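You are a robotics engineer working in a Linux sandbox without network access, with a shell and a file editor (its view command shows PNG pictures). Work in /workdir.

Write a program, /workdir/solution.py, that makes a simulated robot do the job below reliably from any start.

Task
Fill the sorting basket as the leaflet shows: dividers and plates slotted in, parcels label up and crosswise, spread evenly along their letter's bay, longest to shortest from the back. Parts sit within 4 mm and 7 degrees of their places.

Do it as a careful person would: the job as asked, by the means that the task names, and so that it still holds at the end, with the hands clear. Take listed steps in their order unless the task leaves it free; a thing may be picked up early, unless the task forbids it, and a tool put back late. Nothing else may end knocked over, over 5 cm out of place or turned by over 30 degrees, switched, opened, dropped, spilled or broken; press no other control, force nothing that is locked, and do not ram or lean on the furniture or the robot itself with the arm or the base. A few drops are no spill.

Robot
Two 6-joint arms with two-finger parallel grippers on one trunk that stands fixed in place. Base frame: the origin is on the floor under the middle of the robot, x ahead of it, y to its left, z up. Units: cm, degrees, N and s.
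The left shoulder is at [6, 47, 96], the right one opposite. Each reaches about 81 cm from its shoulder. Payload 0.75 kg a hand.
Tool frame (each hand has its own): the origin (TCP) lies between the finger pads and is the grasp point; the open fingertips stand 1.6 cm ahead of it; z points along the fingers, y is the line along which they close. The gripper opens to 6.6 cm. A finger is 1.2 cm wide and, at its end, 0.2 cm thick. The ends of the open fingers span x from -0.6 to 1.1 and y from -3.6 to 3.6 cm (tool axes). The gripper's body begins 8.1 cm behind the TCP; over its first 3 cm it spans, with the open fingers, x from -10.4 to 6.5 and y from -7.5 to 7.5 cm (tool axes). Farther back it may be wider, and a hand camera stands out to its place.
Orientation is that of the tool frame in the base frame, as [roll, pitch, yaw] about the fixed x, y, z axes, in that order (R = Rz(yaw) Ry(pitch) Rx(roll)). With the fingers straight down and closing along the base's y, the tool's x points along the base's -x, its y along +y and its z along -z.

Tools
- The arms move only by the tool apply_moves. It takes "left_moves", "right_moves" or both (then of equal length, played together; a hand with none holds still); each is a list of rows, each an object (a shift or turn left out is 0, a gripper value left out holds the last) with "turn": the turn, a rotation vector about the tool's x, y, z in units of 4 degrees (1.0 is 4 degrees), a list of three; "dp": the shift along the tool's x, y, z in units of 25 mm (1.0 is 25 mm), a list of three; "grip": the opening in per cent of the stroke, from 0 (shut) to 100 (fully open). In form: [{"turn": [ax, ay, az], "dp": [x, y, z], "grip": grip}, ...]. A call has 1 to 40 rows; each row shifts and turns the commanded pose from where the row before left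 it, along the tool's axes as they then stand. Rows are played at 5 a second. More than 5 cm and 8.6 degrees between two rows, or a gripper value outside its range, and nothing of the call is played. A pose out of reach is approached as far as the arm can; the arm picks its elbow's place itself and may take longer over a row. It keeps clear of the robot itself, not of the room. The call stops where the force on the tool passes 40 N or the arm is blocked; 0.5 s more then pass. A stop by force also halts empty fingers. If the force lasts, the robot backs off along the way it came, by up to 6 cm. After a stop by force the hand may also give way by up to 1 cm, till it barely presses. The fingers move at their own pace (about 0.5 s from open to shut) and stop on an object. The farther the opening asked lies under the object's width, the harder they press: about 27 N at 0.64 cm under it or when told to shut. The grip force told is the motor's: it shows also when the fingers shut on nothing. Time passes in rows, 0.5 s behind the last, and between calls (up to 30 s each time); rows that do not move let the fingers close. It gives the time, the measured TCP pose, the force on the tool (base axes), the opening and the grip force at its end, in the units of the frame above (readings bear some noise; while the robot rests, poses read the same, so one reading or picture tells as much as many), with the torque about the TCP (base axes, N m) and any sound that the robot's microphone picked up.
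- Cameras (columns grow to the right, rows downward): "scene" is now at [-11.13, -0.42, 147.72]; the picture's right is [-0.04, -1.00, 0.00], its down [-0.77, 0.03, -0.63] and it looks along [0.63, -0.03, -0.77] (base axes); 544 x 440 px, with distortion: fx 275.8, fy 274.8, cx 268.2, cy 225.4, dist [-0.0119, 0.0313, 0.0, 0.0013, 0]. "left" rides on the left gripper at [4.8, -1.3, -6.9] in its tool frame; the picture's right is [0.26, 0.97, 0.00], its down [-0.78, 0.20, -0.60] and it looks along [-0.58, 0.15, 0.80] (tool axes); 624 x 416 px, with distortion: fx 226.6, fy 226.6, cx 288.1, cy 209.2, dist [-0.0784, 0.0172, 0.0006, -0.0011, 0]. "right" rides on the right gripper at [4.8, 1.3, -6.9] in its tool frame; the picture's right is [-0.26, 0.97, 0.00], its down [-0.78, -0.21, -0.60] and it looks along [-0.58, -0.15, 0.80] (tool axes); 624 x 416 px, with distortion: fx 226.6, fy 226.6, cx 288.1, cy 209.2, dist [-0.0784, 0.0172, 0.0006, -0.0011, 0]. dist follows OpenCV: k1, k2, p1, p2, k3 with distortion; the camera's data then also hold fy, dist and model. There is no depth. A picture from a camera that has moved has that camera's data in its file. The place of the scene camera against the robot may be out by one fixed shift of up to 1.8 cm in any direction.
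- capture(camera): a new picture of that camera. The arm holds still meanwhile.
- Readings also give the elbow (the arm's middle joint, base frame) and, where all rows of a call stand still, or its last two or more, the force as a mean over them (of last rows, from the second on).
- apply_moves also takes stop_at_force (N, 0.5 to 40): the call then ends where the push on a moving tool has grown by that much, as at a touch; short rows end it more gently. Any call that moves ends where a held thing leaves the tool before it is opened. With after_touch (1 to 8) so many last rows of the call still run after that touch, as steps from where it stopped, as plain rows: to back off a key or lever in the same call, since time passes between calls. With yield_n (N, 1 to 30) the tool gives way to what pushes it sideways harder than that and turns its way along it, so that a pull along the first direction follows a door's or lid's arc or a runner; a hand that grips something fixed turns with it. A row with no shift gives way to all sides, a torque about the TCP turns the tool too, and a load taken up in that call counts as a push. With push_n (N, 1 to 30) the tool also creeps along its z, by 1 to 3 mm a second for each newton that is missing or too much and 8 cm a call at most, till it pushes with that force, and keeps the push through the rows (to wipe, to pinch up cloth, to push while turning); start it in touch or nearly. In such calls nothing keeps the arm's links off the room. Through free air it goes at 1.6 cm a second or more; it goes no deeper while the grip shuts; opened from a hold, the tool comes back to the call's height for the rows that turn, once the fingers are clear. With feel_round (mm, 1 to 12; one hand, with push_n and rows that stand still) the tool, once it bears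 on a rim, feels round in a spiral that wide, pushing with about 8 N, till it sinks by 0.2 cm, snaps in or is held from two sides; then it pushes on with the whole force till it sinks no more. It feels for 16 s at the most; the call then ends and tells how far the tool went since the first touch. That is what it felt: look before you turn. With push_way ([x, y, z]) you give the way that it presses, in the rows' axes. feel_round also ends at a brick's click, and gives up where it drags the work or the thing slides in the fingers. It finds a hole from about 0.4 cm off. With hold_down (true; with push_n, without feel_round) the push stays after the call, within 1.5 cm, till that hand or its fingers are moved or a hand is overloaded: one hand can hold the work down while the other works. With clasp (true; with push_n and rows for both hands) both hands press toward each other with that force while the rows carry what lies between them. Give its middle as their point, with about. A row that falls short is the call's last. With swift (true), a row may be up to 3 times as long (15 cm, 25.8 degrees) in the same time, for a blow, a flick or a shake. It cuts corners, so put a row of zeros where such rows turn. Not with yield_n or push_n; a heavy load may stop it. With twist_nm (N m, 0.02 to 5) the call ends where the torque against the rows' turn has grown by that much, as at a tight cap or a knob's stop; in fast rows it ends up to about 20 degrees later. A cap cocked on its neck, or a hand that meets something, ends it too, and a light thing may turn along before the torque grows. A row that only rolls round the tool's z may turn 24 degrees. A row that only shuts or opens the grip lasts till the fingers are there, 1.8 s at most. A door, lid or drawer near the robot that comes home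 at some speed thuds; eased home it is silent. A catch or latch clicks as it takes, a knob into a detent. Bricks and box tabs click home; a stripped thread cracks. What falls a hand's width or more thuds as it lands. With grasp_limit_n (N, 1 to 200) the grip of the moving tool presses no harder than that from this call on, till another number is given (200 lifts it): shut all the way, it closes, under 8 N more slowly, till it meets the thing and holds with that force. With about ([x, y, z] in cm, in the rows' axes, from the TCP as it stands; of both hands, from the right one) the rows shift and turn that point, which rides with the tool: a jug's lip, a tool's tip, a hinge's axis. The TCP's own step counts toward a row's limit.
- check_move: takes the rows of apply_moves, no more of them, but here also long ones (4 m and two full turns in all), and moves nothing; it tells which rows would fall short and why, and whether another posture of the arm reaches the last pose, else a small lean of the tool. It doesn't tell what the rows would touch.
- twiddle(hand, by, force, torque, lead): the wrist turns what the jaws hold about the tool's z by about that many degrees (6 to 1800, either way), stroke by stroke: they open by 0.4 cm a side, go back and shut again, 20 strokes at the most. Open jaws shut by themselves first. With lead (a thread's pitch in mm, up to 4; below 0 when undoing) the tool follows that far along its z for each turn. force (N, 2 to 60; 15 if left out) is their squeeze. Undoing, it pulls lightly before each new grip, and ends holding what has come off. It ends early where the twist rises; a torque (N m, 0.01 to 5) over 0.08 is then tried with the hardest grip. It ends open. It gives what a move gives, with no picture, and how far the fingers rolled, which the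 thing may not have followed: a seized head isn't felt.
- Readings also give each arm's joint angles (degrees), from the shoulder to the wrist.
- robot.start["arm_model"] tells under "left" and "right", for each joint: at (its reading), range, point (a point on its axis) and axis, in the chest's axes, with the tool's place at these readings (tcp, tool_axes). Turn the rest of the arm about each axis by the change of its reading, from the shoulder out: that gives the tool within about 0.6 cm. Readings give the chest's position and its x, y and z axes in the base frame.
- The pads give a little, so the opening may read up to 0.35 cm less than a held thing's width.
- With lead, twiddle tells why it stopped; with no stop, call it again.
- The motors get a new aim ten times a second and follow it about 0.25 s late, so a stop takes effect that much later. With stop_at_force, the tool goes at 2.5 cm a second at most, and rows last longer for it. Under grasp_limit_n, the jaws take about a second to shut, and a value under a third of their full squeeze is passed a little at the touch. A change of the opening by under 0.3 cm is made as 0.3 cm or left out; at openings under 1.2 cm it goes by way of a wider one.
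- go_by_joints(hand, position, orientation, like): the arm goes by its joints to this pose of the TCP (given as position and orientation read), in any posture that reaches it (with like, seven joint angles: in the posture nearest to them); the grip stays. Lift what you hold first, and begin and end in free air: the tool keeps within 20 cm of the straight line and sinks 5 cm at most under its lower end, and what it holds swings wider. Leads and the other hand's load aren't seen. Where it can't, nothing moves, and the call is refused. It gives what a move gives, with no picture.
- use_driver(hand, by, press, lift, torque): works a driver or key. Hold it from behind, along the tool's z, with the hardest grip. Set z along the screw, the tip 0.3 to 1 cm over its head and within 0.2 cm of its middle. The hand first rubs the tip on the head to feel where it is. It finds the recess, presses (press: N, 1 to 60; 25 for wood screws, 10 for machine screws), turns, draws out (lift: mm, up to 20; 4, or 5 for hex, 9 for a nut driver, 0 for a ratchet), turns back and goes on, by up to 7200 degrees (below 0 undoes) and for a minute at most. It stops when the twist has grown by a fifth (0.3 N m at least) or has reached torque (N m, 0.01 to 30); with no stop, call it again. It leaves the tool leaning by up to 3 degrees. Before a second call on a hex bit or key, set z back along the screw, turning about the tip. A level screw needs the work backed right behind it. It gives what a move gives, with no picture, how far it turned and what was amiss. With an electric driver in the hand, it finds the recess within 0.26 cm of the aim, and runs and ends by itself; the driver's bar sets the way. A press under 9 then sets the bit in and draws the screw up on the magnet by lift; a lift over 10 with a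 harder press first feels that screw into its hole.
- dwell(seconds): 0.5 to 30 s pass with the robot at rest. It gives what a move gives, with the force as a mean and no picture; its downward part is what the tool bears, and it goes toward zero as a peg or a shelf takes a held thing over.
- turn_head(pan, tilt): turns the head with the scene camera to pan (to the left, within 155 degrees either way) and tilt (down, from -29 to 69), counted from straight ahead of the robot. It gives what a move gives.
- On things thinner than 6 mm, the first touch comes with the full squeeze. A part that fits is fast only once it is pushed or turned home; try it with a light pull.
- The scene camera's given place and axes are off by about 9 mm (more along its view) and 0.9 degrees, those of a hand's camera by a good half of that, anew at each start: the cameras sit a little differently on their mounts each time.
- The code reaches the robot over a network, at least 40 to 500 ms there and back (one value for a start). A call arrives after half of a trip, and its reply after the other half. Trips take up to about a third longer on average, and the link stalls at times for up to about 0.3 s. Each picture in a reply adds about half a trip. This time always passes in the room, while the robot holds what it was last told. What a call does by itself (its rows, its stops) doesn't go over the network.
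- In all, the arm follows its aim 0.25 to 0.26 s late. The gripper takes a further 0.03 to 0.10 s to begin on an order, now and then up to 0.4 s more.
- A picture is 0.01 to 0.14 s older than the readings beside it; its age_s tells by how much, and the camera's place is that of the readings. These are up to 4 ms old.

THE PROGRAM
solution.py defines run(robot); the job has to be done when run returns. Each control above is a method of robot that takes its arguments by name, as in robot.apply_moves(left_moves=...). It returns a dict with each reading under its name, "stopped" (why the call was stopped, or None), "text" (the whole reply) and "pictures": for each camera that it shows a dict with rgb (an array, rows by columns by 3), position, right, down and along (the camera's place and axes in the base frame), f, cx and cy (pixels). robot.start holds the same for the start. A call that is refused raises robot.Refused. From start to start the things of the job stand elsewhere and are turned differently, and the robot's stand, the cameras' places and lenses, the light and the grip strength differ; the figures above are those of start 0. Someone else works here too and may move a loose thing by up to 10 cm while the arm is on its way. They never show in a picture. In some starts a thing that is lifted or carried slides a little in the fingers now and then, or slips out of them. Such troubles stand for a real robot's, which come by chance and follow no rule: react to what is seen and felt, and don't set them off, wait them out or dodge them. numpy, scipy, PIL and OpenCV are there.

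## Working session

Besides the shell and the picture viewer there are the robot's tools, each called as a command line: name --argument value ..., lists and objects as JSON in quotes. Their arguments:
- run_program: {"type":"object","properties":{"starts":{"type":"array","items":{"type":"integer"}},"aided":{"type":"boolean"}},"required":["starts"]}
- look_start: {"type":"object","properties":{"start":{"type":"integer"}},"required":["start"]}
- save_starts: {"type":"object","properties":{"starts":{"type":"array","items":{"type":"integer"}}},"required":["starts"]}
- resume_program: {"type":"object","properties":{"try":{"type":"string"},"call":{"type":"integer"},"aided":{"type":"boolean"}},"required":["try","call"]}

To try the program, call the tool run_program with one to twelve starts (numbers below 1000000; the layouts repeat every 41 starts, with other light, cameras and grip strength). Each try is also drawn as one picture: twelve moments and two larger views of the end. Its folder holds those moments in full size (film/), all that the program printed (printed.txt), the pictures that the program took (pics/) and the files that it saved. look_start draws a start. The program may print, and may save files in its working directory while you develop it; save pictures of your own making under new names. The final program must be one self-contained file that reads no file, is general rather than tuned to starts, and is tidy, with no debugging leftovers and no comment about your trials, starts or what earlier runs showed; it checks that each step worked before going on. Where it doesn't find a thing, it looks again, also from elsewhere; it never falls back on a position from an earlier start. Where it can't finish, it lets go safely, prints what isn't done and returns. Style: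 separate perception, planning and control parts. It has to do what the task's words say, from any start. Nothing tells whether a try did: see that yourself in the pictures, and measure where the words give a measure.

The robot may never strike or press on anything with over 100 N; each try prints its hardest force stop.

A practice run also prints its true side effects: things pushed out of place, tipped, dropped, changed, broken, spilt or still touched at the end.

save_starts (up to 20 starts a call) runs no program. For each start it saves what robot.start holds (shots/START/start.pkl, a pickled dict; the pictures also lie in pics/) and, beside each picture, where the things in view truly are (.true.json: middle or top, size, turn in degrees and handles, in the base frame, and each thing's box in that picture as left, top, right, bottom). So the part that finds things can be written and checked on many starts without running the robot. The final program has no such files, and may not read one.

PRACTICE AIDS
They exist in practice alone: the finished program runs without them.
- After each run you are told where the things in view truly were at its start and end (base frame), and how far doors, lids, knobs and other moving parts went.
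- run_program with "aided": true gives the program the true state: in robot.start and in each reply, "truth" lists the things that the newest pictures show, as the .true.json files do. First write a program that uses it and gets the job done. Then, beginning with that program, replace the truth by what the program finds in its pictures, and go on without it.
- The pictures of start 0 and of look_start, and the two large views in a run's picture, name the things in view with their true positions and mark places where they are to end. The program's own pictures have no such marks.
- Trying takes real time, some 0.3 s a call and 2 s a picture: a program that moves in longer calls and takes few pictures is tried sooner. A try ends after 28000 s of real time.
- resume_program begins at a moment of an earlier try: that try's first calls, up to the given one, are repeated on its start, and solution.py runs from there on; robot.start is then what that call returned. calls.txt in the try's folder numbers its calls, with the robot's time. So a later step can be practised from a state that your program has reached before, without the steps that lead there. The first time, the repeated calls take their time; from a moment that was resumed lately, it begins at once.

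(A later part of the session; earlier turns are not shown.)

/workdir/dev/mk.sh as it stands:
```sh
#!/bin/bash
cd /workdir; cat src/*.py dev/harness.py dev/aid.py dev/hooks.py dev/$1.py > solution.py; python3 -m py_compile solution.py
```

```bash
cd /workdir && cat src/70_job.py
```

```text
# ======================================================================================================================
# The job
# ======================================================================================================================

class NoWay(Exception):
    """A part is not to be found, or cannot be brought to its place."""


class Job:
    """Does the leaflet's steps in their order, and tries again where something goes wrong."""

    WELL_PLACED, PLACED = (0.2, 3.5), (0.31, 5.5)
    MOST_STEPS, MOST_TROUBLES = 24, 5  # for one part at a time

    def __init__(self, robot):
        self.mishaps = (Trouble, robot.Refused, ValueError, cv2.error)
        self.rig = Rig(robot)
        self.eyes = Eyes(self.rig)
        self.world = self.handler = None
        self.drags, self.slides = collections.Counter(), collections.Counter()

    def attempt(self, action, *arguments):
        """Runs an action, and gets the hands clear if it fails. Tells whether it ran to its end."""
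        try:
            action(*arguments)
            return True
        except self.mishaps as mishap:
            print(f"trouble: {mishap}")
        if self.handler:
            with contextlib.suppress(*self.mishaps):
                self.handler.back_off()
                self.eyes.relocate_basket()
        return False

    def prepare(self):
        if not self.handler:
            self.eyes.find_basket()
            self.world, self.handler = self.rig.world, Handler(self.rig, self.eyes)
        self.eyes.survey()
        for part in PARTS:
            if part not in self.world.poses:
                self.eyes.search(part, self.last_seen(part))

    def last_seen(self, part):
        """Where to begin looking for a part. One not yet seen may stand by its like, or lie behind the basket."""
        likes = [pose for each, pose in self.world.poses.items() if each.kind == part.kind != "parcel"]
        return self.world.last_seen.get(part, (likes or [self.world.board @ shift(BOARD_HALF[0])])[0][:3, 3])

    def bring_basket_near(self):
        """Slides the basket to where the hands reach all of it."""
        places = working_places(self.world)
        if places and not alike(self.world.basket, places[0], 2.5, 6.0):
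            self.handler.slide_basket(places[0], (0.6, 1.0))
            self.eyes.study_floor(3, doubt=2.0)

    def return_basket(self):
        if not alike(self.world.basket, self.world.home, 0.25, 0.7):
            self.handler.slide_basket(self.world.home, (0.08, 0.2))

    def is_done(self, part):
        return self.world.in_place(part, *(self.WELL_PLACED if self.drags[part] < 2 else self.PLACED))

    def step(self, part):
        """Takes the next step toward a part's place."""
        world, hand = self.world, self.rig.holder()
        if hand:
            return self.carry_on(hand)
        if part not in world.poses:
            if not self.eyes.search(part, self.last_seen(part)):
                raise NoWay(f"the {part.name} is not to be found")
            return
        planner = Planner(world, part, world.target(part))
        reach = planner.drag_from(world.poses[part]) if self.drags[part] % 6 < 5 else None
        if reach or world.in_place(part, *self.PLACED):
            self.drags[part] += 1
            return reach and self.handler.drag(part, reach)
        reach, cost = planner.from_rest(world.poses[part])
        if cost > 30 and self.slides[part] < 2:
            cost_there, place = best_working_place(world, part)
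            if cost_there < cost - 5 and not alike(place, world.basket, 1.0, 3.0):
                self.slides[part] += 1
                return self.handler.slide_basket(place, (0.3, 1.0))
        if not reach:
            raise NoWay(f"no way to bring the {part.name} to its place")
        world.poses[part] = reach.pose
        self.handler.pick(part, reach)

    def carry_on(self, hand):
        held = self.rig.held[hand]
        planner = Planner(self.world, held.part, self.world.target(held.part))
        step = planner.from_hand(hand, held.final_grip, held.width)
        if isinstance(step, Handover):
            return self.handler.hand_over(hand, step)
        self.handler.put(step or planner.set_down(hand, held.final_grip, held.width, held.origin))
        self.drags[held.part] = 0

    def set_down(self, hand):
        held = self.rig.held[hand]
        planner = Planner(self.world, held.part, self.world.target(held.part))
        self.handler.put(planner.set_down(hand, held.final_grip, held.width, held.origin))

    def let_go(self):
        for way in (self.set_down, self.set_down, self.set_down, self.handler.lay_down):
            if self.rig.holder():
                self.attempt(way, self.rig.holder())

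    def bring(self, part):
        troubles = 0
        try:
            for _ in range(self.MOST_STEPS):
                if not self.is_done(part) and troubles < self.MOST_TROUBLES:
                    troubles += not self.attempt(self.step, part)
        except NoWay as reason:
            print(reason)
        self.let_go()

    def review(self):
        """Measures all parts once more, and takes a closer look at those that are not in place."""
        view = self.eyes.relocate_basket()
        for part in PARTS:
            if self.world.in_place(part, 1.0, 10.0):
                view = self.eyes.measure(part, view)
            if part in self.world.poses and part in self.undone():
                view = self.eyes.measure(part) or view

    def undone(self):
        return [part for part in PARTS if not (self.world and self.world.in_place(part, *self.PLACED))]

    def fill(self):
        """Goes through the leaflet's steps, with two tries at each, and again for what is not in place after that."""
        for _ in range(3):
            for step, _ in itertools.product((DIVIDERS, PLATES, PARCELS), range(2)):
                if todo := [part for part in self.undone() if part in step]:
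                    self.attempt(self.bring_basket_near)
                for part in todo:
                    self.bring(part)
            self.attempt(self.review)
            if not self.undone():
                return

    def put_basket_back(self):
        """Returns the basket to where it stood. Tells whether all in it has stayed in place."""
        undone, before = self.undone(), self.world.basket
        for _ in range(3):
            self.attempt(self.return_basket)
        if self.world.basket is not before:
            self.attempt(self.review)
        return set(self.undone()) <= set(undone)

    def run(self):
        if any(self.attempt(self.prepare) for _ in range(3)):
            for _ in range(3):
                self.fill()
                if self.put_basket_back():
                    break
        if self.world:
            self.attempt(self.rig.park, *HANDS)
        undone = ", ".join(part.name for part in self.undone())
        print(f"Not in place: {undone}." if undone else "The basket is filled as the leaflet shows.")


def run(robot):
    Job(robot).run()
```

```bash
cd /workdir && dev/mk.sh e10 && cat dev/e10.py && cat dev/hooks.py && cat dev/harness.py && df -h . | tail -1
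```

```text
def experiment(J,S): J.run()

# ---- dev: logging hooks
_run=run
def hook(cls,name,before=None,after=None):
    f=getattr(cls,name)
    def g(self,*a,**k):
        if before: before(self,*a,**k)
        r=f(self,*a,**k)
        if after: after(self,r,*a,**k)
        return r
    setattr(cls,name,g)
def run(robot):
    S=Spy(robot);J=Job(S);S.rig=rig=J.rig;S.G=None;S.eyes=J.eyes
    def tag(t): S.tag=t
    def stamp(): return 't=%.0f real %.0f call %d v%d'%(S.t,time.time()-T0,S.calls,S.n)
    def rel(p): w=rig.world;return to_vector(inverse(w.target(p))@w.poses[p])[[0,1,2,5]] if p in w.poses else None
    def terr(p,pose):
        if S.G is None or not S.truth: return ''
        return truth_error(S,p,pose)
    def found(s,r):
        if 'sorting basket' in S.truth: S.b0=S.truth['sorting basket']['centre'][:2];S.G=gauge(rig.world.home,S.b0)
        LOG('home',rig.world.home[:2,3],yaw_of(rig.world.home),stamp())
    if 'sorting basket' in S.truth: S.b0=S.truth['sorting basket']['centre'][:2]
    hook(Eyes,'find_basket',lambda s:tag('cal'),found)
    def surveyed(s,r):
        w=rig.world;LOG('survey',stamp(),'missing',[p.name for p in s.missing()],'leaflet',w.leaflet_side)
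        if S.G is not None:
            for p,q in w.poses.items():
                t=truth_for(S,p,q)
                if t and np.linalg.norm((S.G@true_pose(t)-q)[:3,3])>.35: LOG('   ',p.name,truth_error(S,p,q,False))
    hook(Eyes,'survey',lambda s:tag('survey'),surveyed)
    hook(Eyes,'search',lambda s,p,n:(tag('search '+p.name),LOG('  SEARCH',p.name,n,stamp())),lambda s,r,p,n:LOG('  SEARCHED',r and to_vector(rig.world.poses[p]),r and terr(p,rig.world.poses[p]),stamp()))
    def c0(s,p,h): tag('confirm '+p.name);S.old=rig.world.poses[p]
    hook(Eyes,'confirm',c0,lambda s,r,p,h:LOG('  v%d confirm'%(S.n-1),*(('moved %.2f %.0f'%difference(S.old,rig.world.poses[p]),terr(p,rig.world.poses[p])) if p in rig.world.poses else ('GONE',))))
    def g0(s,h,looker=None): tag(('offer ' if looker not in (None,h) else 'grip ')+rig.held[h].part.name);S.old=rig.held[h].grip
    hook(Eyes,'check_grip',g0,lambda s,r,h,looker=None:LOG('  v%d %s'%(S.n-1,'offer' if looker not in (None,h) else 'grip'),'unseen' if S.old is rig.held[h].grip else 'moved %.2f %.0f'%difference(inverse(S.old),inverse(rig.held[h].grip)),terr(rig.held[h].part,rig.arms[h].tool@inverse(rig.held[h].grip))))
    def m0(s,p,v=None): tag('result '+p.name);S.n0=S.n
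    hook(Eyes,'measure',m0,lambda s,r,p,v=None:LOG('  v%d RESULT'%(S.n-1),p.name,'+%d'%(S.n-S.n0),rel(p),terr(p,rig.world.poses[p]) if p in rig.world.poses else ''))
    def t0(s,v=None,**k): S.oldb=rig.world.basket
    def t1(s,r,v,**k):
        d=to_vector(inverse(S.oldb)@rig.world.basket)[[0,1,5]]
        if not r or abs(d[:2]).max()>.15 or S.tag=='slide': LOG('    basket',d if r else 'unseen', rig.world.basket[:2,3]-rig.world.home[:2,3],'%.2f'%yaw_of(inverse(rig.world.home)@rig.world.basket))
    hook(Eyes,'track_basket',t0,t1)
    def t2(s,r): LOG('    both',to_vector(inverse(S.oldb)@rig.world.basket)[[0,1,5]],'at',to_vector(inverse(rig.world.home)@rig.world.basket)[[0,1,5]],'lead',[((tool_pose(h,a.command)-tool_pose(h,a.at_ease))[:3,3]).round(1).tolist() for h,a in rig.arms.items()],[round(a.opening,2) for a in rig.arms.values()])
    hook(Eyes,'track_basket_by_both',t0,t2)
    hook(Handler,'drag',lambda s,p,r:LOG(' drag',describe(r)))
    hook(Eyes,'relocate_basket',lambda s:(tag('relocate'),LOG('  RELOCATE',stamp())))
    hook(Handler,'pick',lambda s,p,r:LOG(' pick',describe(r)))
    hook(Handler,'put',lambda s,r:LOG(' put',describe(r)))
    hook(Handler,'hand_over',lambda s,g,r:LOG(' pass',describe(r)))
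    hook(Handler,'_shut_on',None,lambda s,r,h,p,q,w,o:(not r or abs(w-rig.arms[h].opening)>.3) and LOG('  SHUT' if r else '  MISS',w,rig.arms[h].opening))
    hook(Handler,'slide_basket',lambda s,g,t:(tag('slide'),LOG('slide to',g[:2,3]-rig.world.home[:2,3],stamp())))
    hook(SlotSearch,'failed_at',lambda s,f:LOG('  peck failed',to_vector(f)))
    hook(Arm,'sinks',None,lambda s,r,P,lag:LOG('    sinks',len(P),bool(r),(s.tool-P[-1])[:3,3],'F',np.array(S.reply[s.hand+'_wrist_force']),'w',s.opening))
    hook(Arm,'draw_up',lambda s,h:setattr(S,'c0',S.calls),lambda s,r,h:(S.calls-S.c0>h/1.0+1.5 or not r) and LOG('  DRAW_UP',r,S.calls-S.c0,'calls'))
    hook(Handler,'lay_down',lambda s,h:LOG(' LAY DOWN',stamp()))
    hook(Handler,'_insert',lambda s,r,e,*a:LOG('  tilt',e.tilt))
    def ins(s,r,h,looker,seat): LOG('  seated' if r else '  NOT SEATED',to_vector(inverse(seat)@rig.arms[h].tool@inverse(rig.held[h].final_grip)),looker)
    hook(Handler,'_is_seated',None,ins)
    hook(Eyes,'watch',None,lambda s,r,h:r or LOG('  NO WATCH'))
    def traced(robot,commands,_play=play,**o):
        try: _play(robot,commands,**o)
        finally:
            with open('trace.txt','a') as t:
                for a,c in commands.items():
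                    e=to_vector(tool_pose(a.hand,a.reading))[:3]-to_vector(tool_pose(a.hand,np.array(c[-1])-a.reading+a.at_ease*0+a.reading+a.slack.predict(a.reading)))[:3]
                    print('   ',a.hand,'cmd',np.array(c[-1]).round(1),'read-cmd',(a.reading-c[-1]).round(1),'lag',e,'F',np.array(S.reply[a.hand+'_wrist_force']),'J',S.reply[a.hand+'_joint angles'],file=t)
    globals()['play']=traced
    hook(Job,'bring',lambda s,p:LOG(p.name,stamp()))
    hook(Job,'review',lambda s:LOG('review',stamp()))
    def bo(s): LOG('  TROUBLE',stamp(),traceback.format_exc()[-400:] if 'Trouble' not in traceback.format_exc()[-300:] else '')
    hook(Handler,'back_off',bo)
    def attempt(self,action,*a,_f=Job.attempt):
        def wrapped(*a):
            try: action(*a)
            except Exception as e:
                LOG('  EXC',repr(e)[:300] if isinstance(e,(Trouble,NoWay)) else traceback.format_exc()[-900:]);raise
        return _f(self,wrapped,*a)
    Job.attempt=attempt
    try: experiment(J,S)
    except Exception: LOG(traceback.format_exc()[-2500:])
    LOG('end',stamp(),'drags',sum(J.drags.values()));tag('end');J.eyes.overview()

# ---- dev harness
import pickle, time, traceback
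np.set_printoptions(precision=2,suppress=True,linewidth=220)
T0=time.time();LIMIT=[4200]
def LOG(*a):
    with open('log.txt','a') as f: print(*a,file=f)
DOWN=np.diag([-1.,1,-1,1])
class Spy:
    """records every picture with the truth"""
    def __init__(s,robot): s.r=robot;s.start=robot.start;s.n=0;s.truth={};s.note('',robot.start);s.calls=0;s.tag='';s.rig=None;s.t=0
    def note(s,cam,r):
        for t in r.get('truth',[]):
            k=t['name']
            if 'divider' in k:
                old=[q for q in s.truth if 'divider' in q]
                k=min(old,key=lambda q:np.linalg.norm(np.subtract(s.truth[q]['centre'],t['centre']))) if len(old)==2 else 'divider%d'%len(old)
            s.truth[k]=t
    def __getattr__(s,k):
        f=getattr(s.r,k)
        if k=='Refused': return f
        def g(**a):
            if time.time()-T0>LIMIT[0]: LIMIT[0]=1e9;raise TimeoutError('dev limit')
            s.calls+=1;r=f(**a);s.t=r.get('time_s',s.t)
            if r.get('stopped'): LOG('  STOP',s.calls,r['stopped'])
            if k=='apply_moves':
                s.reply=r
                odd=[l for l in r['text'].split('\n') if not l.startswith(('left_','right_','time_s','chest','head'))]
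                with open('trace.txt','a') as t: print(s.calls,'%.1f'%s.t,s.tag,{q:len(v) if isinstance(v,list) else v for q,v in a.items()},odd,file=t)
            if k=='capture':
                cam=a['camera'];s.note(cam,r);s.last=r;rig=s.rig;d=dict(pic=r['pictures'][cam],cam=cam,truth=r.get('truth'),tag=s.tag,call=s.calls)
                if rig is not None and rig.world is not None:
                    w=rig.world
                    d.update(opening={h:rig.arms[h].opening for h in HANDS},tools={h:rig.arms[h].tool for h in HANDS},errors={h:m.errors for h,m in rig.calibration.models.items()},told_mount={h:m.told_mount for h,m in rig.calibration.models.items()},basket=w.basket,home=w.home,
                        poses={p.name:q for p,q in w.poses.items()},stands=list(w.stands),tints=dict(s.eyes.tints),held={h:v and (v.part.name,v.grip,v.width) for h,v in rig.held.items()})
                pickle.dump(d,open('v%03d.pkl'%s.n,'wb'));s.n+=1
            return r
        return g
/dev/vda        252G   18G   64G  22% /
```

```bash
cd /workdir && cat src/52_grips.py
```

```text
# ======================================================================================================================
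# Planning: grips, handovers and the way of a part to its place
# ======================================================================================================================

LEAST_CLEARANCE = 0.24


@dataclass
class Grips:
    """Ways to hold a part: the tool's poses in the part's frame, and what each costs."""
    poses: np.ndarray
    widths: np.ndarray
    costs: np.ndarray

    @staticmethod
    def only(pose, width):
        return Grips(pose[None], np.array([width]), np.zeros(1))

    def __getitem__(self, index):
        return Grips(self.poses[index], self.widths[index], self.costs[index])

    def charged(self, costs):
        return Grips(self.poses, self.widths, self.costs + costs)

    def possible(self, most=None):
        """The numbers of the cheapest grips that can be used."""
        return np.argsort(self.costs)[:np.isfinite(self.costs).sum()][:most]


@functools.cache
def grips_of(part):
    """All the grips that hold a part by two opposite faces."""
    length, _, height = part.size
    if part.kind == "parcel":
        along = [x for x in (0, 0.7, -0.7, 1.4, -1.4, 2.1, -2.1) if abs(x) < length / 2 - 0.8]
        levels = [z for z in (0, 0.4, -0.4) if abs(z) < height / 2 - 0.45]
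        spots = [(1, (x, 0, z), 0.35 * abs(x) + 0.3 * abs(z)) for x in along for z in levels]
        spots += [(2, (x, 0, 0), 1.0 + 0.35 * abs(x)) for x in along]
        spots += [(0, (0, 0, z), 0.5 + 0.3 * abs(z)) for z in levels if length < FULL_OPENING - 1]
    elif part.kind == "divider":
        spots = [(1, (x, 0, 1.9), 0.03 * x * x) for x in (0, 2, -2, 4, -4, 6, -6, 8, -8)]
    else:
        spots = [(1, (0, 0, 1.3), 0.0)] + [(1, (x, 0, z), 1.5) for x in (-1.0, 1.0) for z in (1.7, 0.7, 0.0)]
        spots += [(0, (0, 0, z), 1.5) for z in (1.5, 0.3)]
        for y in (-0.55, 0.55):  # the very tips of the fingers take a plate that has fallen
            spots += [(0, (0, y, z), 12.0) for z in (-1.8, -0.9, 0, 0.9, 1.8)] + [(2, (x, y, 0), 14.0) for x in (-1, 1)]
    closing = {0: turn("z", 90), 1: np.eye(4), 2: turn("x", 90)}
    angle, roll = grid(range(0, 360, 10), (0, 180))
    turns = turn("y", angle) @ turn("z", roll) @ shift(*-PAD)
    grips = Grips(np.concatenate([shift(*spot) @ closing[axis] @ turns for axis, spot, _ in spots]),
                  np.repeat([part.size[axis] for axis, _, _ in spots], len(turns)),
                  np.repeat([cost for _, _, cost in spots], len(turns)))
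    body = apply(grips.poses, np.vstack(list(BODY_POINTS.values())))
    return grips[box_distance(body, -part.size / 2, part.size / 2).min(axis=1) > 0.8]


def askew_grips(parcel, pose):
    """Grips that are turned about the upright, for a parcel to which no hand can stand square."""
    grips = grips_of(parcel)
    number, angle = grid(np.nonzero((abs((pose @ grips.poses)[:, 2, 1]) < 0.1) & (grips.costs < 0.7))[0],
                         (12, -12, 24, -24, 36, -36))
    tools, cosine = pose @ grips.poses[number], np.cos(np.radians(angle))
    pads = shift(*apply(tools, [PAD])[:, 0].T)
    poses = inverse(pose) @ pads @ turn("z", angle) @ inverse(pads) @ tools
    widths = np.minimum((grips.widths[number] + 2.0 * np.sqrt(1 - cosine ** 2)) / cosine,
                        abs(poses[:, :3, 1]) @ parcel.size)
    return Grips(poses, widths, grips.costs[number] + 0.3 * abs(angle))[widths < FULL_OPENING - 0.8]


def held_points(part, grip, inset=0.0):
    """Points on the edges of a held part, in the tool frame."""
    return apply(inverse(grip), box_edges(inset - part.size / 2, part.size / 2 - inset, 0.9))


@dataclass
class Reach:
    """How a hand takes a part from a resting pose, or leaves it there."""
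    hand: str
    pose: np.ndarray
    grip: np.ndarray
    width: float
    tool: np.ndarray
    opening: float
    lift: float


def way_up(tool, lift, load=None):
    """Tool poses that lead up from a grip and a little toward the robot. Fingers without a load first draw back."""
    rise = np.linspace(0, lift, 7)[:, None]
    straight = {"parcel": 2.0, "plate": 4.0, "divider": 8.0}[load.kind] if load else 3.0
    back = np.minimum(rise, 0.0 if load else 3.0)
    poses = np.repeat(tool[..., None, :, :], len(rise), axis=-3)
    poses[..., :3, 3] += (rise - back) * [0, 0, 1] - back * poses[..., :3, 2] - (rise - straight).clip(0) * [0.17, 0, 0]
    return poses


class Access:
    """The cheapest way for a hand to use each grip for leaving a part at one resting pose.

    Where the hand has no room to stand square to a parcel, it tips about the parcel's length.
    """

    TIPS, TIP_COST = (0, 7, -7, 13, -13, 19, -19, 25, -25, 30, -30), 0.12
    GAPS = ((1.0, 0.0), (0.45, 0.8))  # between the open fingers and the part, each with its cost
    LEEWAY = 0.0  # how near the parcel itself may come to other things beyond the usual

    def __init__(self, obstacles, hand, part, pose, grips):
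        self.obstacles, self.hand, self.part, self.pose, self.grips = obstacles, hand, part, pose, grips
        self.height = abs(pose[2, :3]) @ part.size
        ring = pose[:3, 3] + np.column_stack(grid((-4, 0, 4), (-4, 0, 4), (0,)))
        top = obstacles.at(np.vstack([ring, apply(pose, box_corners(part.size / 2))]))[:, -1].max()
        self.lift = np.clip(top + 2.0 - (pose[2, 3] - self.height / 2), 6.0, 13.0)
        self.costs = np.full(len(grips.costs), np.inf)
        self.tools, self.openings = pose @ grips.poses, grips.widths.copy()
        usable = (abs(self.tools[:, 2, 1]) < 0.6) & (self.tools[:, 2, 2] < -0.25) & np.isfinite(grips.costs)
        tips = self.TIPS if part.kind == "parcel" else (0,)
        for tip, (gap, gap_cost) in itertools.product(tips, self.GAPS):
            least = self.TIP_COST * abs(tip) + gap_cost
            numbers = np.nonzero(usable & (self.costs > least + 0.3))[0]
            for batch in np.array_split(numbers, len(numbers) // 120 + 1):
                self._improve(batch, tip, gap, least)

    def _tipped(self, index, tip, rise):
        """The tools, raised and then tipped about the part's middle."""
        tools = self.pose @ self.grips.poses[index]
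        middle = shift(*self.pose[:3, 3]) @ turn("z", np.degrees(np.arctan2(tools[:, 1, 1], tools[:, 0, 1])))
        return middle @ turn("y", tip) @ shift(z=rise) @ inverse(middle) @ tools

    def _tools(self, index, tip):
        """A tipped parcel is set on its edge. It sinks back between the opening fingers, and so stays in the middle."""
        sine, cosine = abs(np.sin(np.radians(tip))), np.cos(np.radians(tip))
        rise = (self.grips.widths[index] / 2 - 0.35) * sine - (self.height / 2 - 0.35) * (1 - cosine)
        return self._tipped(index, tip, rise / cosine)

    def _other_ways(self, index, tools, openings):
        """The tool poses, and the points that ride along, of the ways on which the hand holds the part."""
        way = way_up(tools, self.lift, self.part)
        ways = [(way, gripper_points(self.hand, self.grips.widths[index]))]
        if self.part.kind == "parcel":
            ways.append((way[:, 1:], held_points(self.part, self.grips.poses[index], self.LEEWAY)))
        return ways

    def _improve(self, index, tip, gap, least):
        tools, widths = self._tools(index, tip), self.grips.widths[index]
        openings = np.minimum(widths + 2 * gap + self.height * abs(np.sin(np.radians(tip))) / 2, FULL_OPENING)
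        empty = way_up(tools, self.lift)
        joints = solve_joints(self.hand, np.concatenate([empty, way_up(tools, self.lift, self.part)], axis=1))
        lean = np.degrees(np.arccos(np.clip(-(self.pose @ self.grips.poses[index])[:, 2, 2], -1, 1)))
        costs = least + 0.02 * lean + joint_cost(joints)
        good = np.nonzero(costs < self.costs[index])[0]
        good = good[self.obstacles.clearance(apply(tools[good], gripper_points(self.hand, openings[good])))
                    > LEAST_CLEARANCE]
        if not len(good):
            return
        ways = [(empty[good], gripper_points(self.hand, openings[good])),
                *self._other_ways(index[good], tools[good], openings[good])]
        clearance = np.hstack([self.obstacles.clearance(apply(way, points[:, None])) for way, points in ways]).min(1)
        costs[good] += np.where(clearance > LEAST_CLEARANCE, 5.0 * (1.0 - clearance).clip(0) ** 2, np.inf)
        good = good[costs[good] < self.costs[index[good]]]
        self.costs[index[good]], self.tools[index[good]] = costs[good], tools[good]
        self.openings[index[good]] = openings[good]

    def charged(self):
        return self.grips.charged(self.costs)

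    def reach(self, number):
        return Reach(self.hand, self.pose, self.grips.poses[number], self.grips.widths[number], self.tools[number],
                     self.openings[number], self.lift)


class PickAccess(Access):
    """The ways for a hand to take a part up. A parcel may lie against other things."""

    TIPS, TIP_COST, LEEWAY = (0, 7, -7), 0.6, 0.6
    RISE = 0.0  # how far over their grip tipped fingers take hold, if the parcel is high enough

    def _tools(self, index, tip):
        """A parcel stays level between tipped fingers, so both must reach its sides. Else there is no tool pose."""
        tools, widths = self._tipped(index, tip, 0.0), self.grips.widths[index]
        if not tip:
            return tools
        ends = tools @ shift(PAD[0], np.outer((1, -1), widths / 2), FINGERTIP)
        heights = ends[..., 2, 3] - (self.pose[2, 3] - self.height / 2)
        rise = np.minimum(self.height - 0.62 - heights.max(axis=0), self.RISE)
        rise[heights.min(axis=0) + rise < 0.3] = np.nan
        return self._tipped(index, tip, rise / np.cos(np.radians(tip)))


class DragAccess(PickAccess):
    """The ways for a hand to take hold of a parcel, drag it to a target near by, and leave it there."""

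    TIPS, TIP_COST, RISE = (0, 7, -7, 10, -10, 13, -13, 16, -16, 19, -19, 25, -25), 0.2, 0.4
    GAPS = Access.GAPS + ((0.15, 3.5),)

    def __init__(self, obstacles, hand, part, pose, target):
        self.drag = blend(pose, target, 1.0, 12.0) @ inverse(pose)
        grips = grips_of(part)
        super().__init__(obstacles, hand, part, pose, grips[abs(grips.poses[:, 2, 1]) < 0.5])

    def _other_ways(self, index, tools, openings):
        way, widths = self.drag @ tools[:, None], self.grips.widths[index]
        load = held_points(self.part, inverse(self.pose) @ tools, self.LEEWAY)
        return [(way, np.concatenate([gripper_points(self.hand, widths), load], axis=1)),
                (way_up(way[:, -1], self.lift), gripper_points(self.hand, openings))]


def joint_cost(joints):
    """What it costs to go through these postures: more near the ends of the ranges, and infinite beyond them."""
    room = joint_room(joints).min(axis=-1)
    smooth = np.nan_to_num(abs(np.diff(joints, axis=-2)).max(axis=(-1, -2))) < 60
    return np.where((room > 0) & smooth, 1.5 * (1 - room / 14).clip(0) ** 2, np.inf)


@dataclass
class Handover:
    """How the other hand takes a held part over in the air."""
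    hand: str  # the hand that takes it
    pose: np.ndarray  # of the part
    grip: np.ndarray
    width: float


HANDOVER_GAP, HANDOVER_BACK = 0.7, 7.0


def hands_apart(giver, given, taken):
    """How far apart two hands stay while one closes in on a part and the other lets go of it."""
    distance = np.inf
    for hand, mine, theirs in ((giver, given, taken), (other(giver), taken, given)):
        points = gripper_points(other(hand), np.minimum(theirs.widths + HANDOVER_GAP, FULL_OPENING))[:, ::2]
        for back in (0.0, 2.5):
            near = apply(inverse(mine.poses) @ theirs.poses @ shift(z=-back), points)
            widths = mine.widths[:, None]
            distance = np.minimum(distance, gripper_distance(hand, near, widths, widths + 2 * HANDOVER_GAP).min(axis=1))
    return distance


def meeting_pose(obstacles, world, part, giver, given, taken):
    """A pose of the part over the basket at which both hands reach their grips, with its cost."""
    x, y, z, yaw, pitch, roll = grid((-7, 0), (-6, 0, 6), (101, 107), range(0, 360, 30), (-60, -30, 0, 30, 60),
                                     range(0, 360, 30))
    poses = shift(min(world.basket[0, 3], 44) + x, y, z) @ turn("z", yaw) @ turn("y", pitch) @ turn("x", roll)
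    tools = {giver: poses @ given, other(giver): poses @ taken}
    ways = {hand: tools[hand][:, None] @ shift(z=[0, -HANDOVER_BACK]) for hand in HANDS}
    joints = {hand: solve_joints(hand, ways[hand]) for hand in HANDS}
    costs = 0.04 * (z - 101) + 0.01 * abs(y) + sum(joint_cost(joints[hand]) for hand in HANDS)
    for hand in HANDS:
        costs = costs + 0.004 * np.nan_to_num(abs(joints[hand][:, 0, [3, 5]]).sum(axis=1))
        costs[tools[hand][:, 1, 2] * SIDE[hand] > -0.35] = np.inf
    for best in np.argsort(costs)[:min(np.isfinite(costs).sum(), 60)]:
        points = [apply(ways[hand][best], gripper_points(hand, FULL_OPENING)).reshape(-1, 3) for hand in HANDS]
        if obstacles.clearance(np.vstack(points + [apply(poses[best], box_corners(part.size / 2))])) > 2.9:
            return poses[best], costs[best]
    return None, np.inf


@dataclass(order=True)
class Plan:
    cost: float = np.inf
    number: int = 0  # of the grip that it begins with
    step: object = field(default=None, compare=False)  # what to do next with the part in the hand


class Planner:
    """Finds how a part gets to its place: at once, through the other hand, or by way of a rest and a new grip."""

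    HANDOVER_COST, REST_COST, ASKEW_COST = 5.0, 6.0, 50.0

    def __init__(self, world, part, target):
        self.world, self.part, self.target = world, part, target
        self.obstacles = Obstacles(world, without=part)
        self.grips = grips_of(part)
        self.arrival = functools.cache(lambda hand: self._access(hand, target, self.grips))

    def _access(self, hand, pose, grips):
        return Access(self.obstacles, hand, self.part, pose, grips)

    def _picks(self, hand, pose, grips):
        return PickAccess(self.obstacles, hand, self.part, pose, grips)

    def _leave(self, hand, held, pose, extra=0.0):
        access = self._access(hand, pose, held)
        costs = access.charged().costs + extra
        best = np.argmin(costs)
        return Plan(costs[best], best, access.reach(best))

    def _pass(self, hand, held, wanted, extra=0.0):
        """The best handover from one of the held grips to one of the wanted ones."""
        first, second = grid(held.possible(250), wanted.possible(250))
        given, taken = held.poses[first], wanted.poses[second]
        apart = np.linalg.norm(apply(given, [PAD]) - apply(taken, [PAD]), axis=-1)[:, 0]
        crossed = abs((given[:, :3, 1] * taken[:, :3, 1]).sum(axis=1)) < 0.5
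        wrists = np.linalg.norm(apply(given, [(0, 0, -10)]) - apply(taken, [(0, 0, -10)]), axis=-1)[:, 0]
        costs = np.where((crossed | (apart > 1.6)) & (wrists > 14), held.costs[first] + wanted.costs[second], np.inf)
        order = np.argsort(costs)[:np.isfinite(costs).sum()][:4000]
        plan, tried = Plan(), 0
        for batch in np.array_split(order, len(order) // 300 + 1):
            if not len(batch) or costs[batch[0]] + self.HANDOVER_COST + extra + 1.0 > plan.cost:
                break
            room = hands_apart(hand, held[first[batch]], wanted[second[batch]])
            totals = np.where(room > 0.45, costs[batch] + 4.0 * (1.3 - room).clip(0) ** 2, np.inf)
            for k in np.argsort(totals)[:min(np.isfinite(totals).sum(), 3)]:
                total, pair = totals[k] + self.HANDOVER_COST + extra, batch[k]
                if total + 1.0 < plan.cost and tried < 12:
                    tried += 1
                    pose, cost = meeting_pose(self.obstacles, self.world, self.part, hand, given[pair], taken[pair])
                    if total + cost < plan.cost:
                        step = Handover(other(hand), pose, taken[pair], wanted.widths[second[pair]])
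                        plan = Plan(total + cost, first[pair], step)
        return plan

    def _rests(self, hands, lie=np.eye(4)):
        """Free places for the part that these hands may well reach, the roomiest and handiest first."""
        world, part = self.world, self.part
        if part.kind != "parcel":
            slots = [world.target(each) for each in PARTS if each.kind == part.kind and each is not part]
            return list(filter(world.is_vacant, slots))
        half = abs(lie[:3, :3]) @ part.size / 2
        frames = [world.basket @ shift(x, y) for x in (-4, 0, 4) for y in BAY_Y.values()]
        frames += [world.board @ shift(x, y) for x in range(-12, 13, 3) for y in range(-39, 40, 3) if abs(y) > 25]
        poses = (np.array(frames)[:, None] @ flat_pose(0, 0, half[2], np.arange(0, 360, 90))).reshape(-1, 4, 4)
        outline = box_edges(-half - [0.2, 1.5, 0], half + [0.2, 1.5, 0], 0.6)
        points = apply(poses, outline[outline[:, 2] < 0.01 - half[2]])
        room = ((self.obstacles.at(points) < points[..., 2:] + 0.1).all(axis=1) * Obstacles.MARGINS).max(axis=1)
        spans = np.array([np.linalg.norm(poses[:, :3, 3] - SHOULDER[hand], axis=1) for hand in hands])
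        costs = (0.004 * (spans - 45) ** 2).sum(axis=0) - 0.5 * room
        usable = (room > 0) & (spans.max(axis=0) < 72) & (np.linalg.norm((poses - self.target)[:, :3, 3], axis=1) > 1)
        return list(poses[usable][np.argsort(costs[usable])] @ lie)

    def _relays(self, putter, most):
        """Rests from which a hand can bring the part straight to its place, each with what that costs."""
        for finisher in HANDS:
            arrival = self.arrival(finisher).charged()
            grips = arrival[arrival.possible(60)]
            onward = ((pose, self._picks(finisher, pose, grips).charged().costs.min())
                      for pose in (self._rests({putter, finisher})[:80] if len(grips.costs) else ()))
            yield from itertools.islice((relay for relay in onward if np.isfinite(relay[1])), most)

    def _at_once(self, hand, held):
        return self._leave(hand, held, self.target)

    def _by_pass(self, hand, held):
        return self._pass(hand, held, self.arrival(other(hand)).charged())

    def _by_rest(self, hand, held):
        numbers = held.possible(150)
        plan = min((self._leave(hand, held[numbers], pose, self.REST_COST + onward)
                    for pose, onward in self._relays(hand, 16)), default=Plan())
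        return Plan(plan.cost, numbers[plan.number], plan.step)

    def _by_pass_and_rest(self, hand, held):
        plan, putter = Plan(), other(hand)
        for pose, onward in self._relays(putter, 6):
            if self.REST_COST + onward + self.HANDOVER_COST + 3.0 < plan.cost:
                wanted = self._access(putter, pose, self.grips).charged()
                plan = min(plan, self._pass(hand, held, wanted, self.REST_COST + onward))
        return plan

    def _by_rest_and_more(self, hand, held):
        plan = Plan()
        for pose in self._rests({hand})[:4]:
            option = self._leave(hand, held, pose, self.REST_COST)
            if option.cost < plan.cost:
                holds = {each: self._picks(each, pose, self.grips).charged() for each in HANDS}
                plan = min(plan, Plan(option.cost + self._best(holds, 3)[1].cost, option.number, option.step))
        return plan

    def _best(self, holds, depth=5):
        """The best of the hands that can hold the part, with its plan. A longer way is tried only if it may pay."""
        ways = ((0.0, self._at_once), (10.0, self._by_pass), (18.0, self._by_rest), (26.0, self._by_pass_and_rest),
                (60.0, self._by_rest_and_more))
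        best_hand, best = None, Plan()
        for (worth_it, way), (hand, held) in itertools.product(ways[:depth], holds.items()):
            if len(held.possible()) and best.cost > worth_it + held.costs.min():
                plan = way(hand, held)
                if plan.cost < best.cost:
                    best_hand, best = hand, plan
        return best_hand, best

    def drag_from(self, pose):
        """How to drag a parcel that lies near its place, or None."""
        if self.part.kind != "parcel" or pose[2, 2] < 0.99 or not alike(pose, self.target, 3.5, 40.0):
            return None
        accesses = [DragAccess(self.obstacles, hand, self.part, pose, self.target) for hand in HANDS]
        best = min(accesses, key=lambda access: access.charged().costs.min())
        return next(map(best.reach, best.charged().possible(1)), None)

    def _take(self, pose, grips):
        picks = {hand: self._picks(hand, pose, grips) for hand in HANDS}
        hand, plan = self._best({hand: access.charged() for hand, access in picks.items()})
        return hand and picks[hand].reach(plan.number), plan.cost

    def from_rest(self, pose):
        """How to take the part up, and what its whole way costs; that is infinite if there is no way."""
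        reach, cost = self._take(pose, self.grips)
        if cost > 30 and self.part.kind != "parcel":
            return min((reach, cost), self._take(pose @ FLIPS[1], self.grips), key=lambda option: option[1])
        return (reach, cost) if reach else self._take(pose, askew_grips(self.part, pose).charged(self.ASKEW_COST))

    def from_hand(self, hand, grip, width):
        """What to do with the part that a hand holds: a Reach, a Handover, or None if there is no way."""
        return self._best({hand: Grips.only(grip, width)})[1].step

    def set_down(self, hand, grip, width, origin):
        """Any way to be rid of the held part: back to its origin, or to a free place, on any of its faces."""
        lies = [turn("x", angle) for angle in (0, 180, 90, -90)] if self.part.kind == "parcel" else [np.eye(4)]
        origins = [origin] if self.part.kind == "parcel" or origin[2, 2] > 0.99 else []
        for pose in origins + [pose for lie in lies for pose in self._rests({hand}, lie)[:24]]:
            plan = self._leave(hand, Grips.only(grip, width), pose)
            if np.isfinite(plan.cost):
                return plan.step
        raise Trouble(f"no place to set the {self.part.name} down")
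```

run_program --starts '[80,60,64,65,66,69]' --aided true

```text
start 80: the program ran to its end; ended at 1470 s after 743 calls; force stops 0; side effects: none; picture: runs/032_start80/film.png
truly, at the start (base frame, cm): basket divider middle [50.0, -50.0, 79.7], turned -90.0 degrees; basket divider middle [50.0, -55.2, 79.7], turned -90.0 degrees; blue letter plate middle [55.0, -41.5, 78.5], turned -90.0 degrees; green letter plate middle [64.0, -41.5, 78.5], turned -90.0 degrees; yellow letter plate middle [59.5, -41.5, 78.5], turned -90.0 degrees; thick parcel middle [52.0, 24.1, 77.8], turned -24.0 degrees; flat parcel middle [45.5, -42.0, 76.7], turned -98.0 degrees; roll parcel middle [36.5, 12.5, 77.0], turned -78.0 degrees; tiny parcel middle [61.5, 16.8, 76.7], turned -49.0 degrees; long parcel middle [36.5, 23.5, 77.3], turned -95.0 degrees; short parcel middle [51.6, 12.1, 77.1], turned -87.0 degrees; slim parcel middle [43.5, 21.0, 76.8], turned 96.0 degrees; wide parcel middle [36.5, -42.0, 77.1], turned -83.0 degrees; square parcel middle [45.3, 13.5, 77.4], turned -94.0 degrees; stubby parcel middle [63.2, 24.0, 77.2], turned -75.0 degrees; sorting basket middle [51.2, -14.0, 82.2], turned -90.0 degrees
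truly, at the end (base frame, cm): basket divider middle [51.0, -8.5, 80.1], turned -90.0 degrees; basket divider middle [51.1, -19.7, 80.1], turned -90.0 degrees; blue letter plate middle [66.3, -2.9, 89.8], turned -90.0 degrees; green letter plate middle [66.3, -14.1, 89.8], turned -90.0 degrees; yellow letter plate middle [66.3, -25.3, 89.8], turned -90.0 degrees; thick parcel middle [60.1, -2.8, 78.2], turned -90.0 degrees; flat parcel middle [53.1, -3.0, 77.1], turned -88.0 degrees; roll parcel middle [47.0, -3.0, 77.4], turned -90.0 degrees; tiny parcel middle [41.6, -2.8, 77.1], turned -90.0 degrees; long parcel middle [59.3, -14.1, 77.7], turned -90.0 degrees; short parcel middle [51.3, -14.0, 77.5], turned -91.0 degrees; slim parcel middle [43.2, -14.0, 77.2], turned -88.0 degrees; wide parcel middle [59.3, -25.1, 77.5], turned -89.0 degrees; square parcel middle [51.2, -25.4, 77.8], turned -89.0 degrees; stubby parcel middle [43.2, -25.4, 77.6], turned -89.0 degrees
truly, parts that move: right drawer of the table slides from 0 (shut) to 310 (open) mm: 0 at the start, 0 to 0 on the way, 0 at the end; left drawer of the table slides from 0 (shut) to 310 (open) mm: 0 at the start, 0 to 0 on the way, 0 at the end
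The basket is filled as the leaflet shows.

start 60: the program ran to its end; ended at 1316 s after 699 calls; force stops 0; side effects: none; picture: runs/032_start60/film.png
truly, at the start (base frame, cm): basket divider middle [50.0, -40.0, 79.7], turned -90.0 degrees; basket divider middle [50.0, -45.2, 79.7], turned -90.0 degrees; blue letter plate middle [55.0, -31.5, 78.5], turned -90.0 degrees; green letter plate middle [64.0, -31.5, 78.5], turned -90.0 degrees; yellow letter plate middle [59.5, -31.5, 78.5], turned -90.0 degrees; thick parcel middle [54.0, 33.5, 77.8], turned -84.0 degrees; flat parcel middle [45.5, -32.0, 76.7], turned -98.0 degrees; roll parcel middle [36.5, 22.5, 77.0], turned -78.0 degrees; tiny parcel middle [63.0, 22.0, 76.7], turned -100.0 degrees; long parcel middle [36.5, 33.5, 77.3], turned -95.0 degrees; short parcel middle [52.7, 23.1, 77.1], turned -68.0 degrees; slim parcel middle [45.2, 34.5, 76.8], turned -104.0 degrees; wide parcel middle [36.5, -32.0, 77.1], turned -83.0 degrees; square parcel middle [45.3, 23.5, 77.4], turned -94.0 degrees; stubby parcel middle [63.2, 34.0, 77.2], turned -75.0 degrees; sorting basket middle [51.2, -4.0, 82.2], turned -90.0 degrees
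truly, at the end (base frame, cm): basket divider middle [51.4, 1.7, 80.1], turned -90.0 degrees; basket divider middle [51.5, -9.5, 80.1], turned -90.0 degrees; blue letter plate middle [66.3, 7.3, 89.8], turned -90.0 degrees; green letter plate middle [66.3, -3.9, 89.8], turned -90.0 degrees; yellow letter plate middle [66.4, -15.1, 89.8], turned -90.0 degrees; thick parcel middle [59.9, 7.3, 78.2], turned -88.0 degrees; flat parcel middle [52.8, 7.2, 77.1], turned -90.0 degrees; roll parcel middle [46.9, 7.2, 77.4], turned -90.0 degrees; tiny parcel middle [41.6, 7.4, 77.1], turned -92.0 degrees; long parcel middle [59.2, -4.1, 77.7], turned -89.0 degrees; short parcel middle [51.2, -3.9, 77.5], turned -91.0 degrees; slim parcel middle [43.3, -4.0, 77.2], turned -88.0 degrees; wide parcel middle [59.3, -15.1, 77.5], turned -89.0 degrees; square parcel middle [51.2, -15.2, 77.8], turned -89.0 degrees; stubby parcel middle [43.2, -15.1, 77.6], turned -90.0 degrees
truly, parts that move: right drawer of the table slides from 0 (shut) to 310 (open) mm: 0 at the start, 0 to 0 on the way, 0 at the end; left drawer of the table slides from 0 (shut) to 310 (open) mm: 0 at the start, 0 to 0 on the way, 0 at the end
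trouble: something is in the way of the left arm
The basket is filled as the leaflet shows.

start 64: the program ran to its end; ended at 1542 s after 832 calls; force stops 0; side effects: none; picture: runs/032_start64/film.png
truly, at the start (base frame, cm): basket divider middle [50.0, -35.0, 79.7], turned -90.0 degrees; basket divider middle [50.0, -40.2, 79.7], turned -90.0 degrees; blue letter plate middle [55.0, -26.5, 78.5], turned -90.0 degrees; green letter plate middle [64.0, -26.5, 78.5], turned -90.0 degrees; yellow letter plate middle [59.5, -26.5, 78.5], turned -90.0 degrees; thick parcel middle [54.0, 38.5, 77.8], turned -84.0 degrees; flat parcel middle [45.5, -27.0, 76.7], turned -98.0 degrees; roll parcel middle [36.5, 27.5, 77.0], turned -78.0 degrees; tiny parcel middle [61.4, 31.0, 76.7], turned 76.0 degrees; long parcel middle [36.5, 38.5, 77.3], turned -95.0 degrees; short parcel middle [54.2, 27.8, 77.1], turned -86.0 degrees; slim parcel middle [45.2, 39.5, 76.8], turned -104.0 degrees; wide parcel middle [36.5, -27.0, 77.1], turned -83.0 degrees; square parcel middle [45.3, 28.5, 77.4], turned -94.0 degrees; stubby parcel middle [63.2, 39.0, 77.2], turned -75.0 degrees; sorting basket middle [51.2, 1.0, 82.2], turned -90.0 degrees
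truly, at the end (base frame, cm): basket divider middle [51.4, 6.6, 80.1], turned -90.0 degrees; basket divider middle [51.4, -4.6, 80.1], turned -90.0 degrees; blue letter plate middle [66.4, 12.2, 89.8], turned -90.0 degrees; green letter plate middle [66.4, 1.0, 89.8], turned -90.0 degrees; yellow letter plate middle [66.5, -10.2, 89.8], turned -90.0 degrees; thick parcel middle [59.9, 12.1, 78.2], turned -90.0 degrees; flat parcel middle [52.9, 12.1, 77.1], turned -89.0 degrees; roll parcel middle [47.0, 12.2, 77.4], turned -90.0 degrees; tiny parcel middle [41.7, 12.1, 77.1], turned -90.0 degrees; long parcel middle [59.0, 1.0, 77.7], turned -90.0 degrees; short parcel middle [51.2, 1.0, 77.5], turned -90.0 degrees; slim parcel middle [43.3, 0.8, 77.2], turned -91.0 degrees; wide parcel middle [59.3, -10.1, 77.5], turned -90.0 degrees; square parcel middle [51.2, -10.2, 77.8], turned -89.0 degrees; stubby parcel middle [43.3, -10.1, 77.6], turned -89.0 degrees
truly, parts that move: right drawer of the table slides from 0 (shut) to 310 (open) mm: 0 at the start, 0 to 0 on the way, 0 at the end; left drawer of the table slides from 0 (shut) to 310 (open) mm: 0 at the start, 0 to 0 on the way, 0 at the end
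trouble: a move was stopped: stopped in row 7 (left hand): the held thing left the tool; the commanded pose is now the measured one
The basket is filled as the leaflet shows.

start 65: the program ran to its end; ended at 1440 s after 769 calls; force stops 0; side effects: none; picture: runs/032_start65/film.png
truly, at the start (base frame, cm): basket divider middle [55.0, -40.0, 79.7], turned -90.0 degrees; basket divider middle [55.0, -45.2, 79.7], turned -90.0 degrees; blue letter plate middle [60.0, -31.5, 78.5], turned -90.0 degrees; green letter plate middle [69.0, -31.5, 78.5], turned -90.0 degrees; yellow letter plate middle [64.5, -31.5, 78.5], turned -90.0 degrees; thick parcel middle [59.0, 33.5, 77.8], turned -84.0 degrees; flat parcel middle [50.5, -32.0, 76.7], turned -98.0 degrees; roll parcel middle [41.5, 22.5, 77.0], turned -78.0 degrees; tiny parcel middle [65.5, 22.6, 76.7], turned 98.0 degrees; long parcel middle [41.5, 33.5, 77.3], turned -95.0 degrees; short parcel middle [58.3, 25.0, 77.1], turned -2.0 degrees; slim parcel middle [51.7, 37.2, 76.8], turned -101.0 degrees; wide parcel middle [41.5, -32.0, 77.1], turned -83.0 degrees; square parcel middle [50.3, 23.5, 77.4], turned -94.0 degrees; stubby parcel middle [68.2, 34.0, 77.2], turned -75.0 degrees; sorting basket middle [56.2, -4.0, 82.2], turned -90.0 degrees
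truly, at the end (base frame, cm): basket divider middle [56.0, 1.6, 80.1], turned -90.0 degrees; basket divider middle [56.1, -9.7, 80.1], turned -90.0 degrees; blue letter plate middle [71.2, 7.2, 89.8], turned -90.0 degrees; green letter plate middle [71.3, -4.0, 89.8], turned -90.0 degrees; yellow letter plate middle [71.3, -15.2, 89.8], turned -90.0 degrees; thick parcel middle [64.9, 7.1, 78.2], turned -86.0 degrees; flat parcel middle [57.7, 7.1, 77.1], turned -90.0 degrees; roll parcel middle [51.8, 7.1, 77.4], turned -90.0 degrees; tiny parcel middle [46.5, 7.2, 77.1], turned -90.0 degrees; long parcel middle [64.0, -3.9, 77.7], turned -90.0 degrees; short parcel middle [56.1, -4.1, 77.5], turned -90.0 degrees; slim parcel middle [48.1, -4.1, 77.2], turned -90.0 degrees; wide parcel middle [64.2, -15.2, 77.5], turned -90.0 degrees; square parcel middle [56.1, -15.3, 77.8], turned -89.0 degrees; stubby parcel middle [48.2, -15.1, 77.6], turned -91.0 degrees
truly, parts that move: right drawer of the table slides from 0 (shut) to 310 (open) mm: 0 at the start, 0 to 0 on the way, 0 at the end; left drawer of the table slides from 0 (shut) to 310 (open) mm: 0 at the start, 0 to 0 on the way, 0 at the end
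trouble: something is in the way of the left arm
trouble: something is in the way of the left arm
The basket is filled as the leaflet shows.

start 66: the program ran to its end; ended at 1468 s after 761 calls; force stops 0; side effects: none; picture: runs/032_start66/film.png
truly, at the start (base frame, cm): basket divider middle [55.0, -35.0, 79.7], turned -90.0 degrees; basket divider middle [55.0, -40.2, 79.7], turned -90.0 degrees; blue letter plate middle [60.0, -26.5, 78.5], turned -90.0 degrees; green letter plate middle [69.0, -26.5, 78.5], turned -90.0 degrees; yellow letter plate middle [64.5, -26.5, 78.5], turned -90.0 degrees; thick parcel middle [59.0, 38.5, 77.8], turned -84.0 degrees; flat parcel middle [50.5, -27.0, 76.7], turned -98.0 degrees; roll parcel middle [41.5, 27.5, 77.0], turned -78.0 degrees; tiny parcel middle [68.0, 27.0, 76.7], turned -100.0 degrees; long parcel middle [41.5, 38.5, 77.3], turned -95.0 degrees; short parcel middle [59.2, 27.8, 77.1], turned -86.0 degrees; slim parcel middle [51.9, 36.5, 76.8], turned 76.0 degrees; wide parcel middle [41.5, -27.0, 77.1], turned -83.0 degrees; square parcel middle [50.3, 28.5, 77.4], turned -94.0 degrees; stubby parcel middle [68.2, 39.0, 77.2], turned -75.0 degrees; sorting basket middle [56.2, 1.0, 82.2], turned -90.0 degrees
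truly, at the end (base frame, cm): basket divider middle [56.2, 6.5, 80.1], turned -90.0 degrees; basket divider middle [56.3, -4.7, 80.1], turned -90.0 degrees; blue letter plate middle [71.4, 12.1, 89.9], turned -90.0 degrees; green letter plate middle [71.4, 1.0, 89.8], turned -90.0 degrees; yellow letter plate middle [71.4, -10.2, 89.8], turned -90.0 degrees; thick parcel middle [65.1, 12.0, 78.2], turned -91.0 degrees; flat parcel middle [58.0, 12.2, 77.1], turned -90.0 degrees; roll parcel middle [52.1, 12.0, 77.4], turned -89.0 degrees; tiny parcel middle [46.8, 12.2, 77.1], turned -91.0 degrees; long parcel middle [64.2, 1.1, 77.7], turned -91.0 degrees; short parcel middle [56.2, 0.9, 77.5], turned -91.0 degrees; slim parcel middle [48.4, 0.8, 77.2], turned -89.0 degrees; wide parcel middle [64.3, -10.1, 77.5], turned -90.0 degrees; square parcel middle [56.2, -10.1, 77.8], turned -89.0 degrees; stubby parcel middle [48.2, -10.3, 77.6], turned -90.0 degrees
truly, parts that move: right drawer of the table slides from 0 (shut) to 310 (open) mm: 0 at the start, 0 to 0 on the way, 0 at the end; left drawer of the table slides from 0 (shut) to 310 (open) mm: 0 at the start, 0 to 0 on the way, 0 at the end
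The basket is filled as the leaflet shows.

start 69: the program ran to its end; ended at 1260 s after 677 calls; force stops 0; side effects: none; picture: runs/032_start69/film.png
truly, at the start (base frame, cm): basket divider middle [45.0, -35.0, 79.7], turned -90.0 degrees; basket divider middle [45.0, -40.2, 79.7], turned -90.0 degrees; blue letter plate middle [50.0, -26.5, 78.5], turned -90.0 degrees; green letter plate middle [59.0, -26.5, 78.5], turned -90.0 degrees; yellow letter plate middle [54.5, -26.5, 78.5], turned -90.0 degrees; thick parcel middle [49.0, 38.5, 77.8], turned -84.0 degrees; flat parcel middle [40.5, -27.0, 76.7], turned -98.0 degrees; roll parcel middle [31.5, 27.5, 77.0], turned -78.0 degrees; tiny parcel middle [58.0, 27.0, 76.7], turned -100.0 degrees; long parcel middle [31.5, 38.5, 77.3], turned -95.0 degrees; short parcel middle [49.2, 27.8, 77.1], turned -86.0 degrees; slim parcel middle [40.2, 39.5, 76.8], turned -104.0 degrees; wide parcel middle [31.5, -27.0, 77.1], turned -83.0 degrees; square parcel middle [40.3, 28.5, 77.4], turned -94.0 degrees; stubby parcel middle [60.4, 34.6, 77.2], turned -8.0 degrees; sorting basket middle [46.2, 1.0, 82.2], turned -90.0 degrees
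truly, at the end (base frame, cm): basket divider middle [46.3, 6.5, 80.1], turned -90.0 degrees; basket divider middle [46.1, -4.7, 80.1], turned -90.0 degrees; blue letter plate middle [61.4, 12.2, 89.8], turned -90.0 degrees; green letter plate middle [61.4, 1.0, 89.8], turned -90.0 degrees; yellow letter plate middle [61.4, -10.2, 89.8], turned -90.0 degrees; thick parcel middle [54.9, 12.1, 78.2], turned -90.0 degrees; flat parcel middle [48.0, 12.2, 77.1], turned -90.0 degrees; roll parcel middle [42.0, 12.0, 77.4], turned -90.0 degrees; tiny parcel middle [36.9, 12.1, 77.1], turned -90.0 degrees; long parcel middle [54.3, 0.9, 77.7], turned -89.0 degrees; short parcel middle [46.3, 0.9, 77.5], turned -90.0 degrees; slim parcel middle [38.4, 0.9, 77.2], turned -89.0 degrees; wide parcel middle [54.3, -10.3, 77.5], turned -90.0 degrees; square parcel middle [46.2, -10.2, 77.8], turned -90.0 degrees; stubby parcel middle [38.1, -10.3, 77.6], turned -91.0 degrees
truly, parts that move: right drawer of the table slides from 0 (shut) to 310 (open) mm: 0 at the start, 0 to 0 on the way, 0 at the end; left drawer of the table slides from 0 (shut) to 310 (open) mm: 0 at the start, 0 to 0 on the way, 0 at the end
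The basket is filled as the leaflet shows.
```

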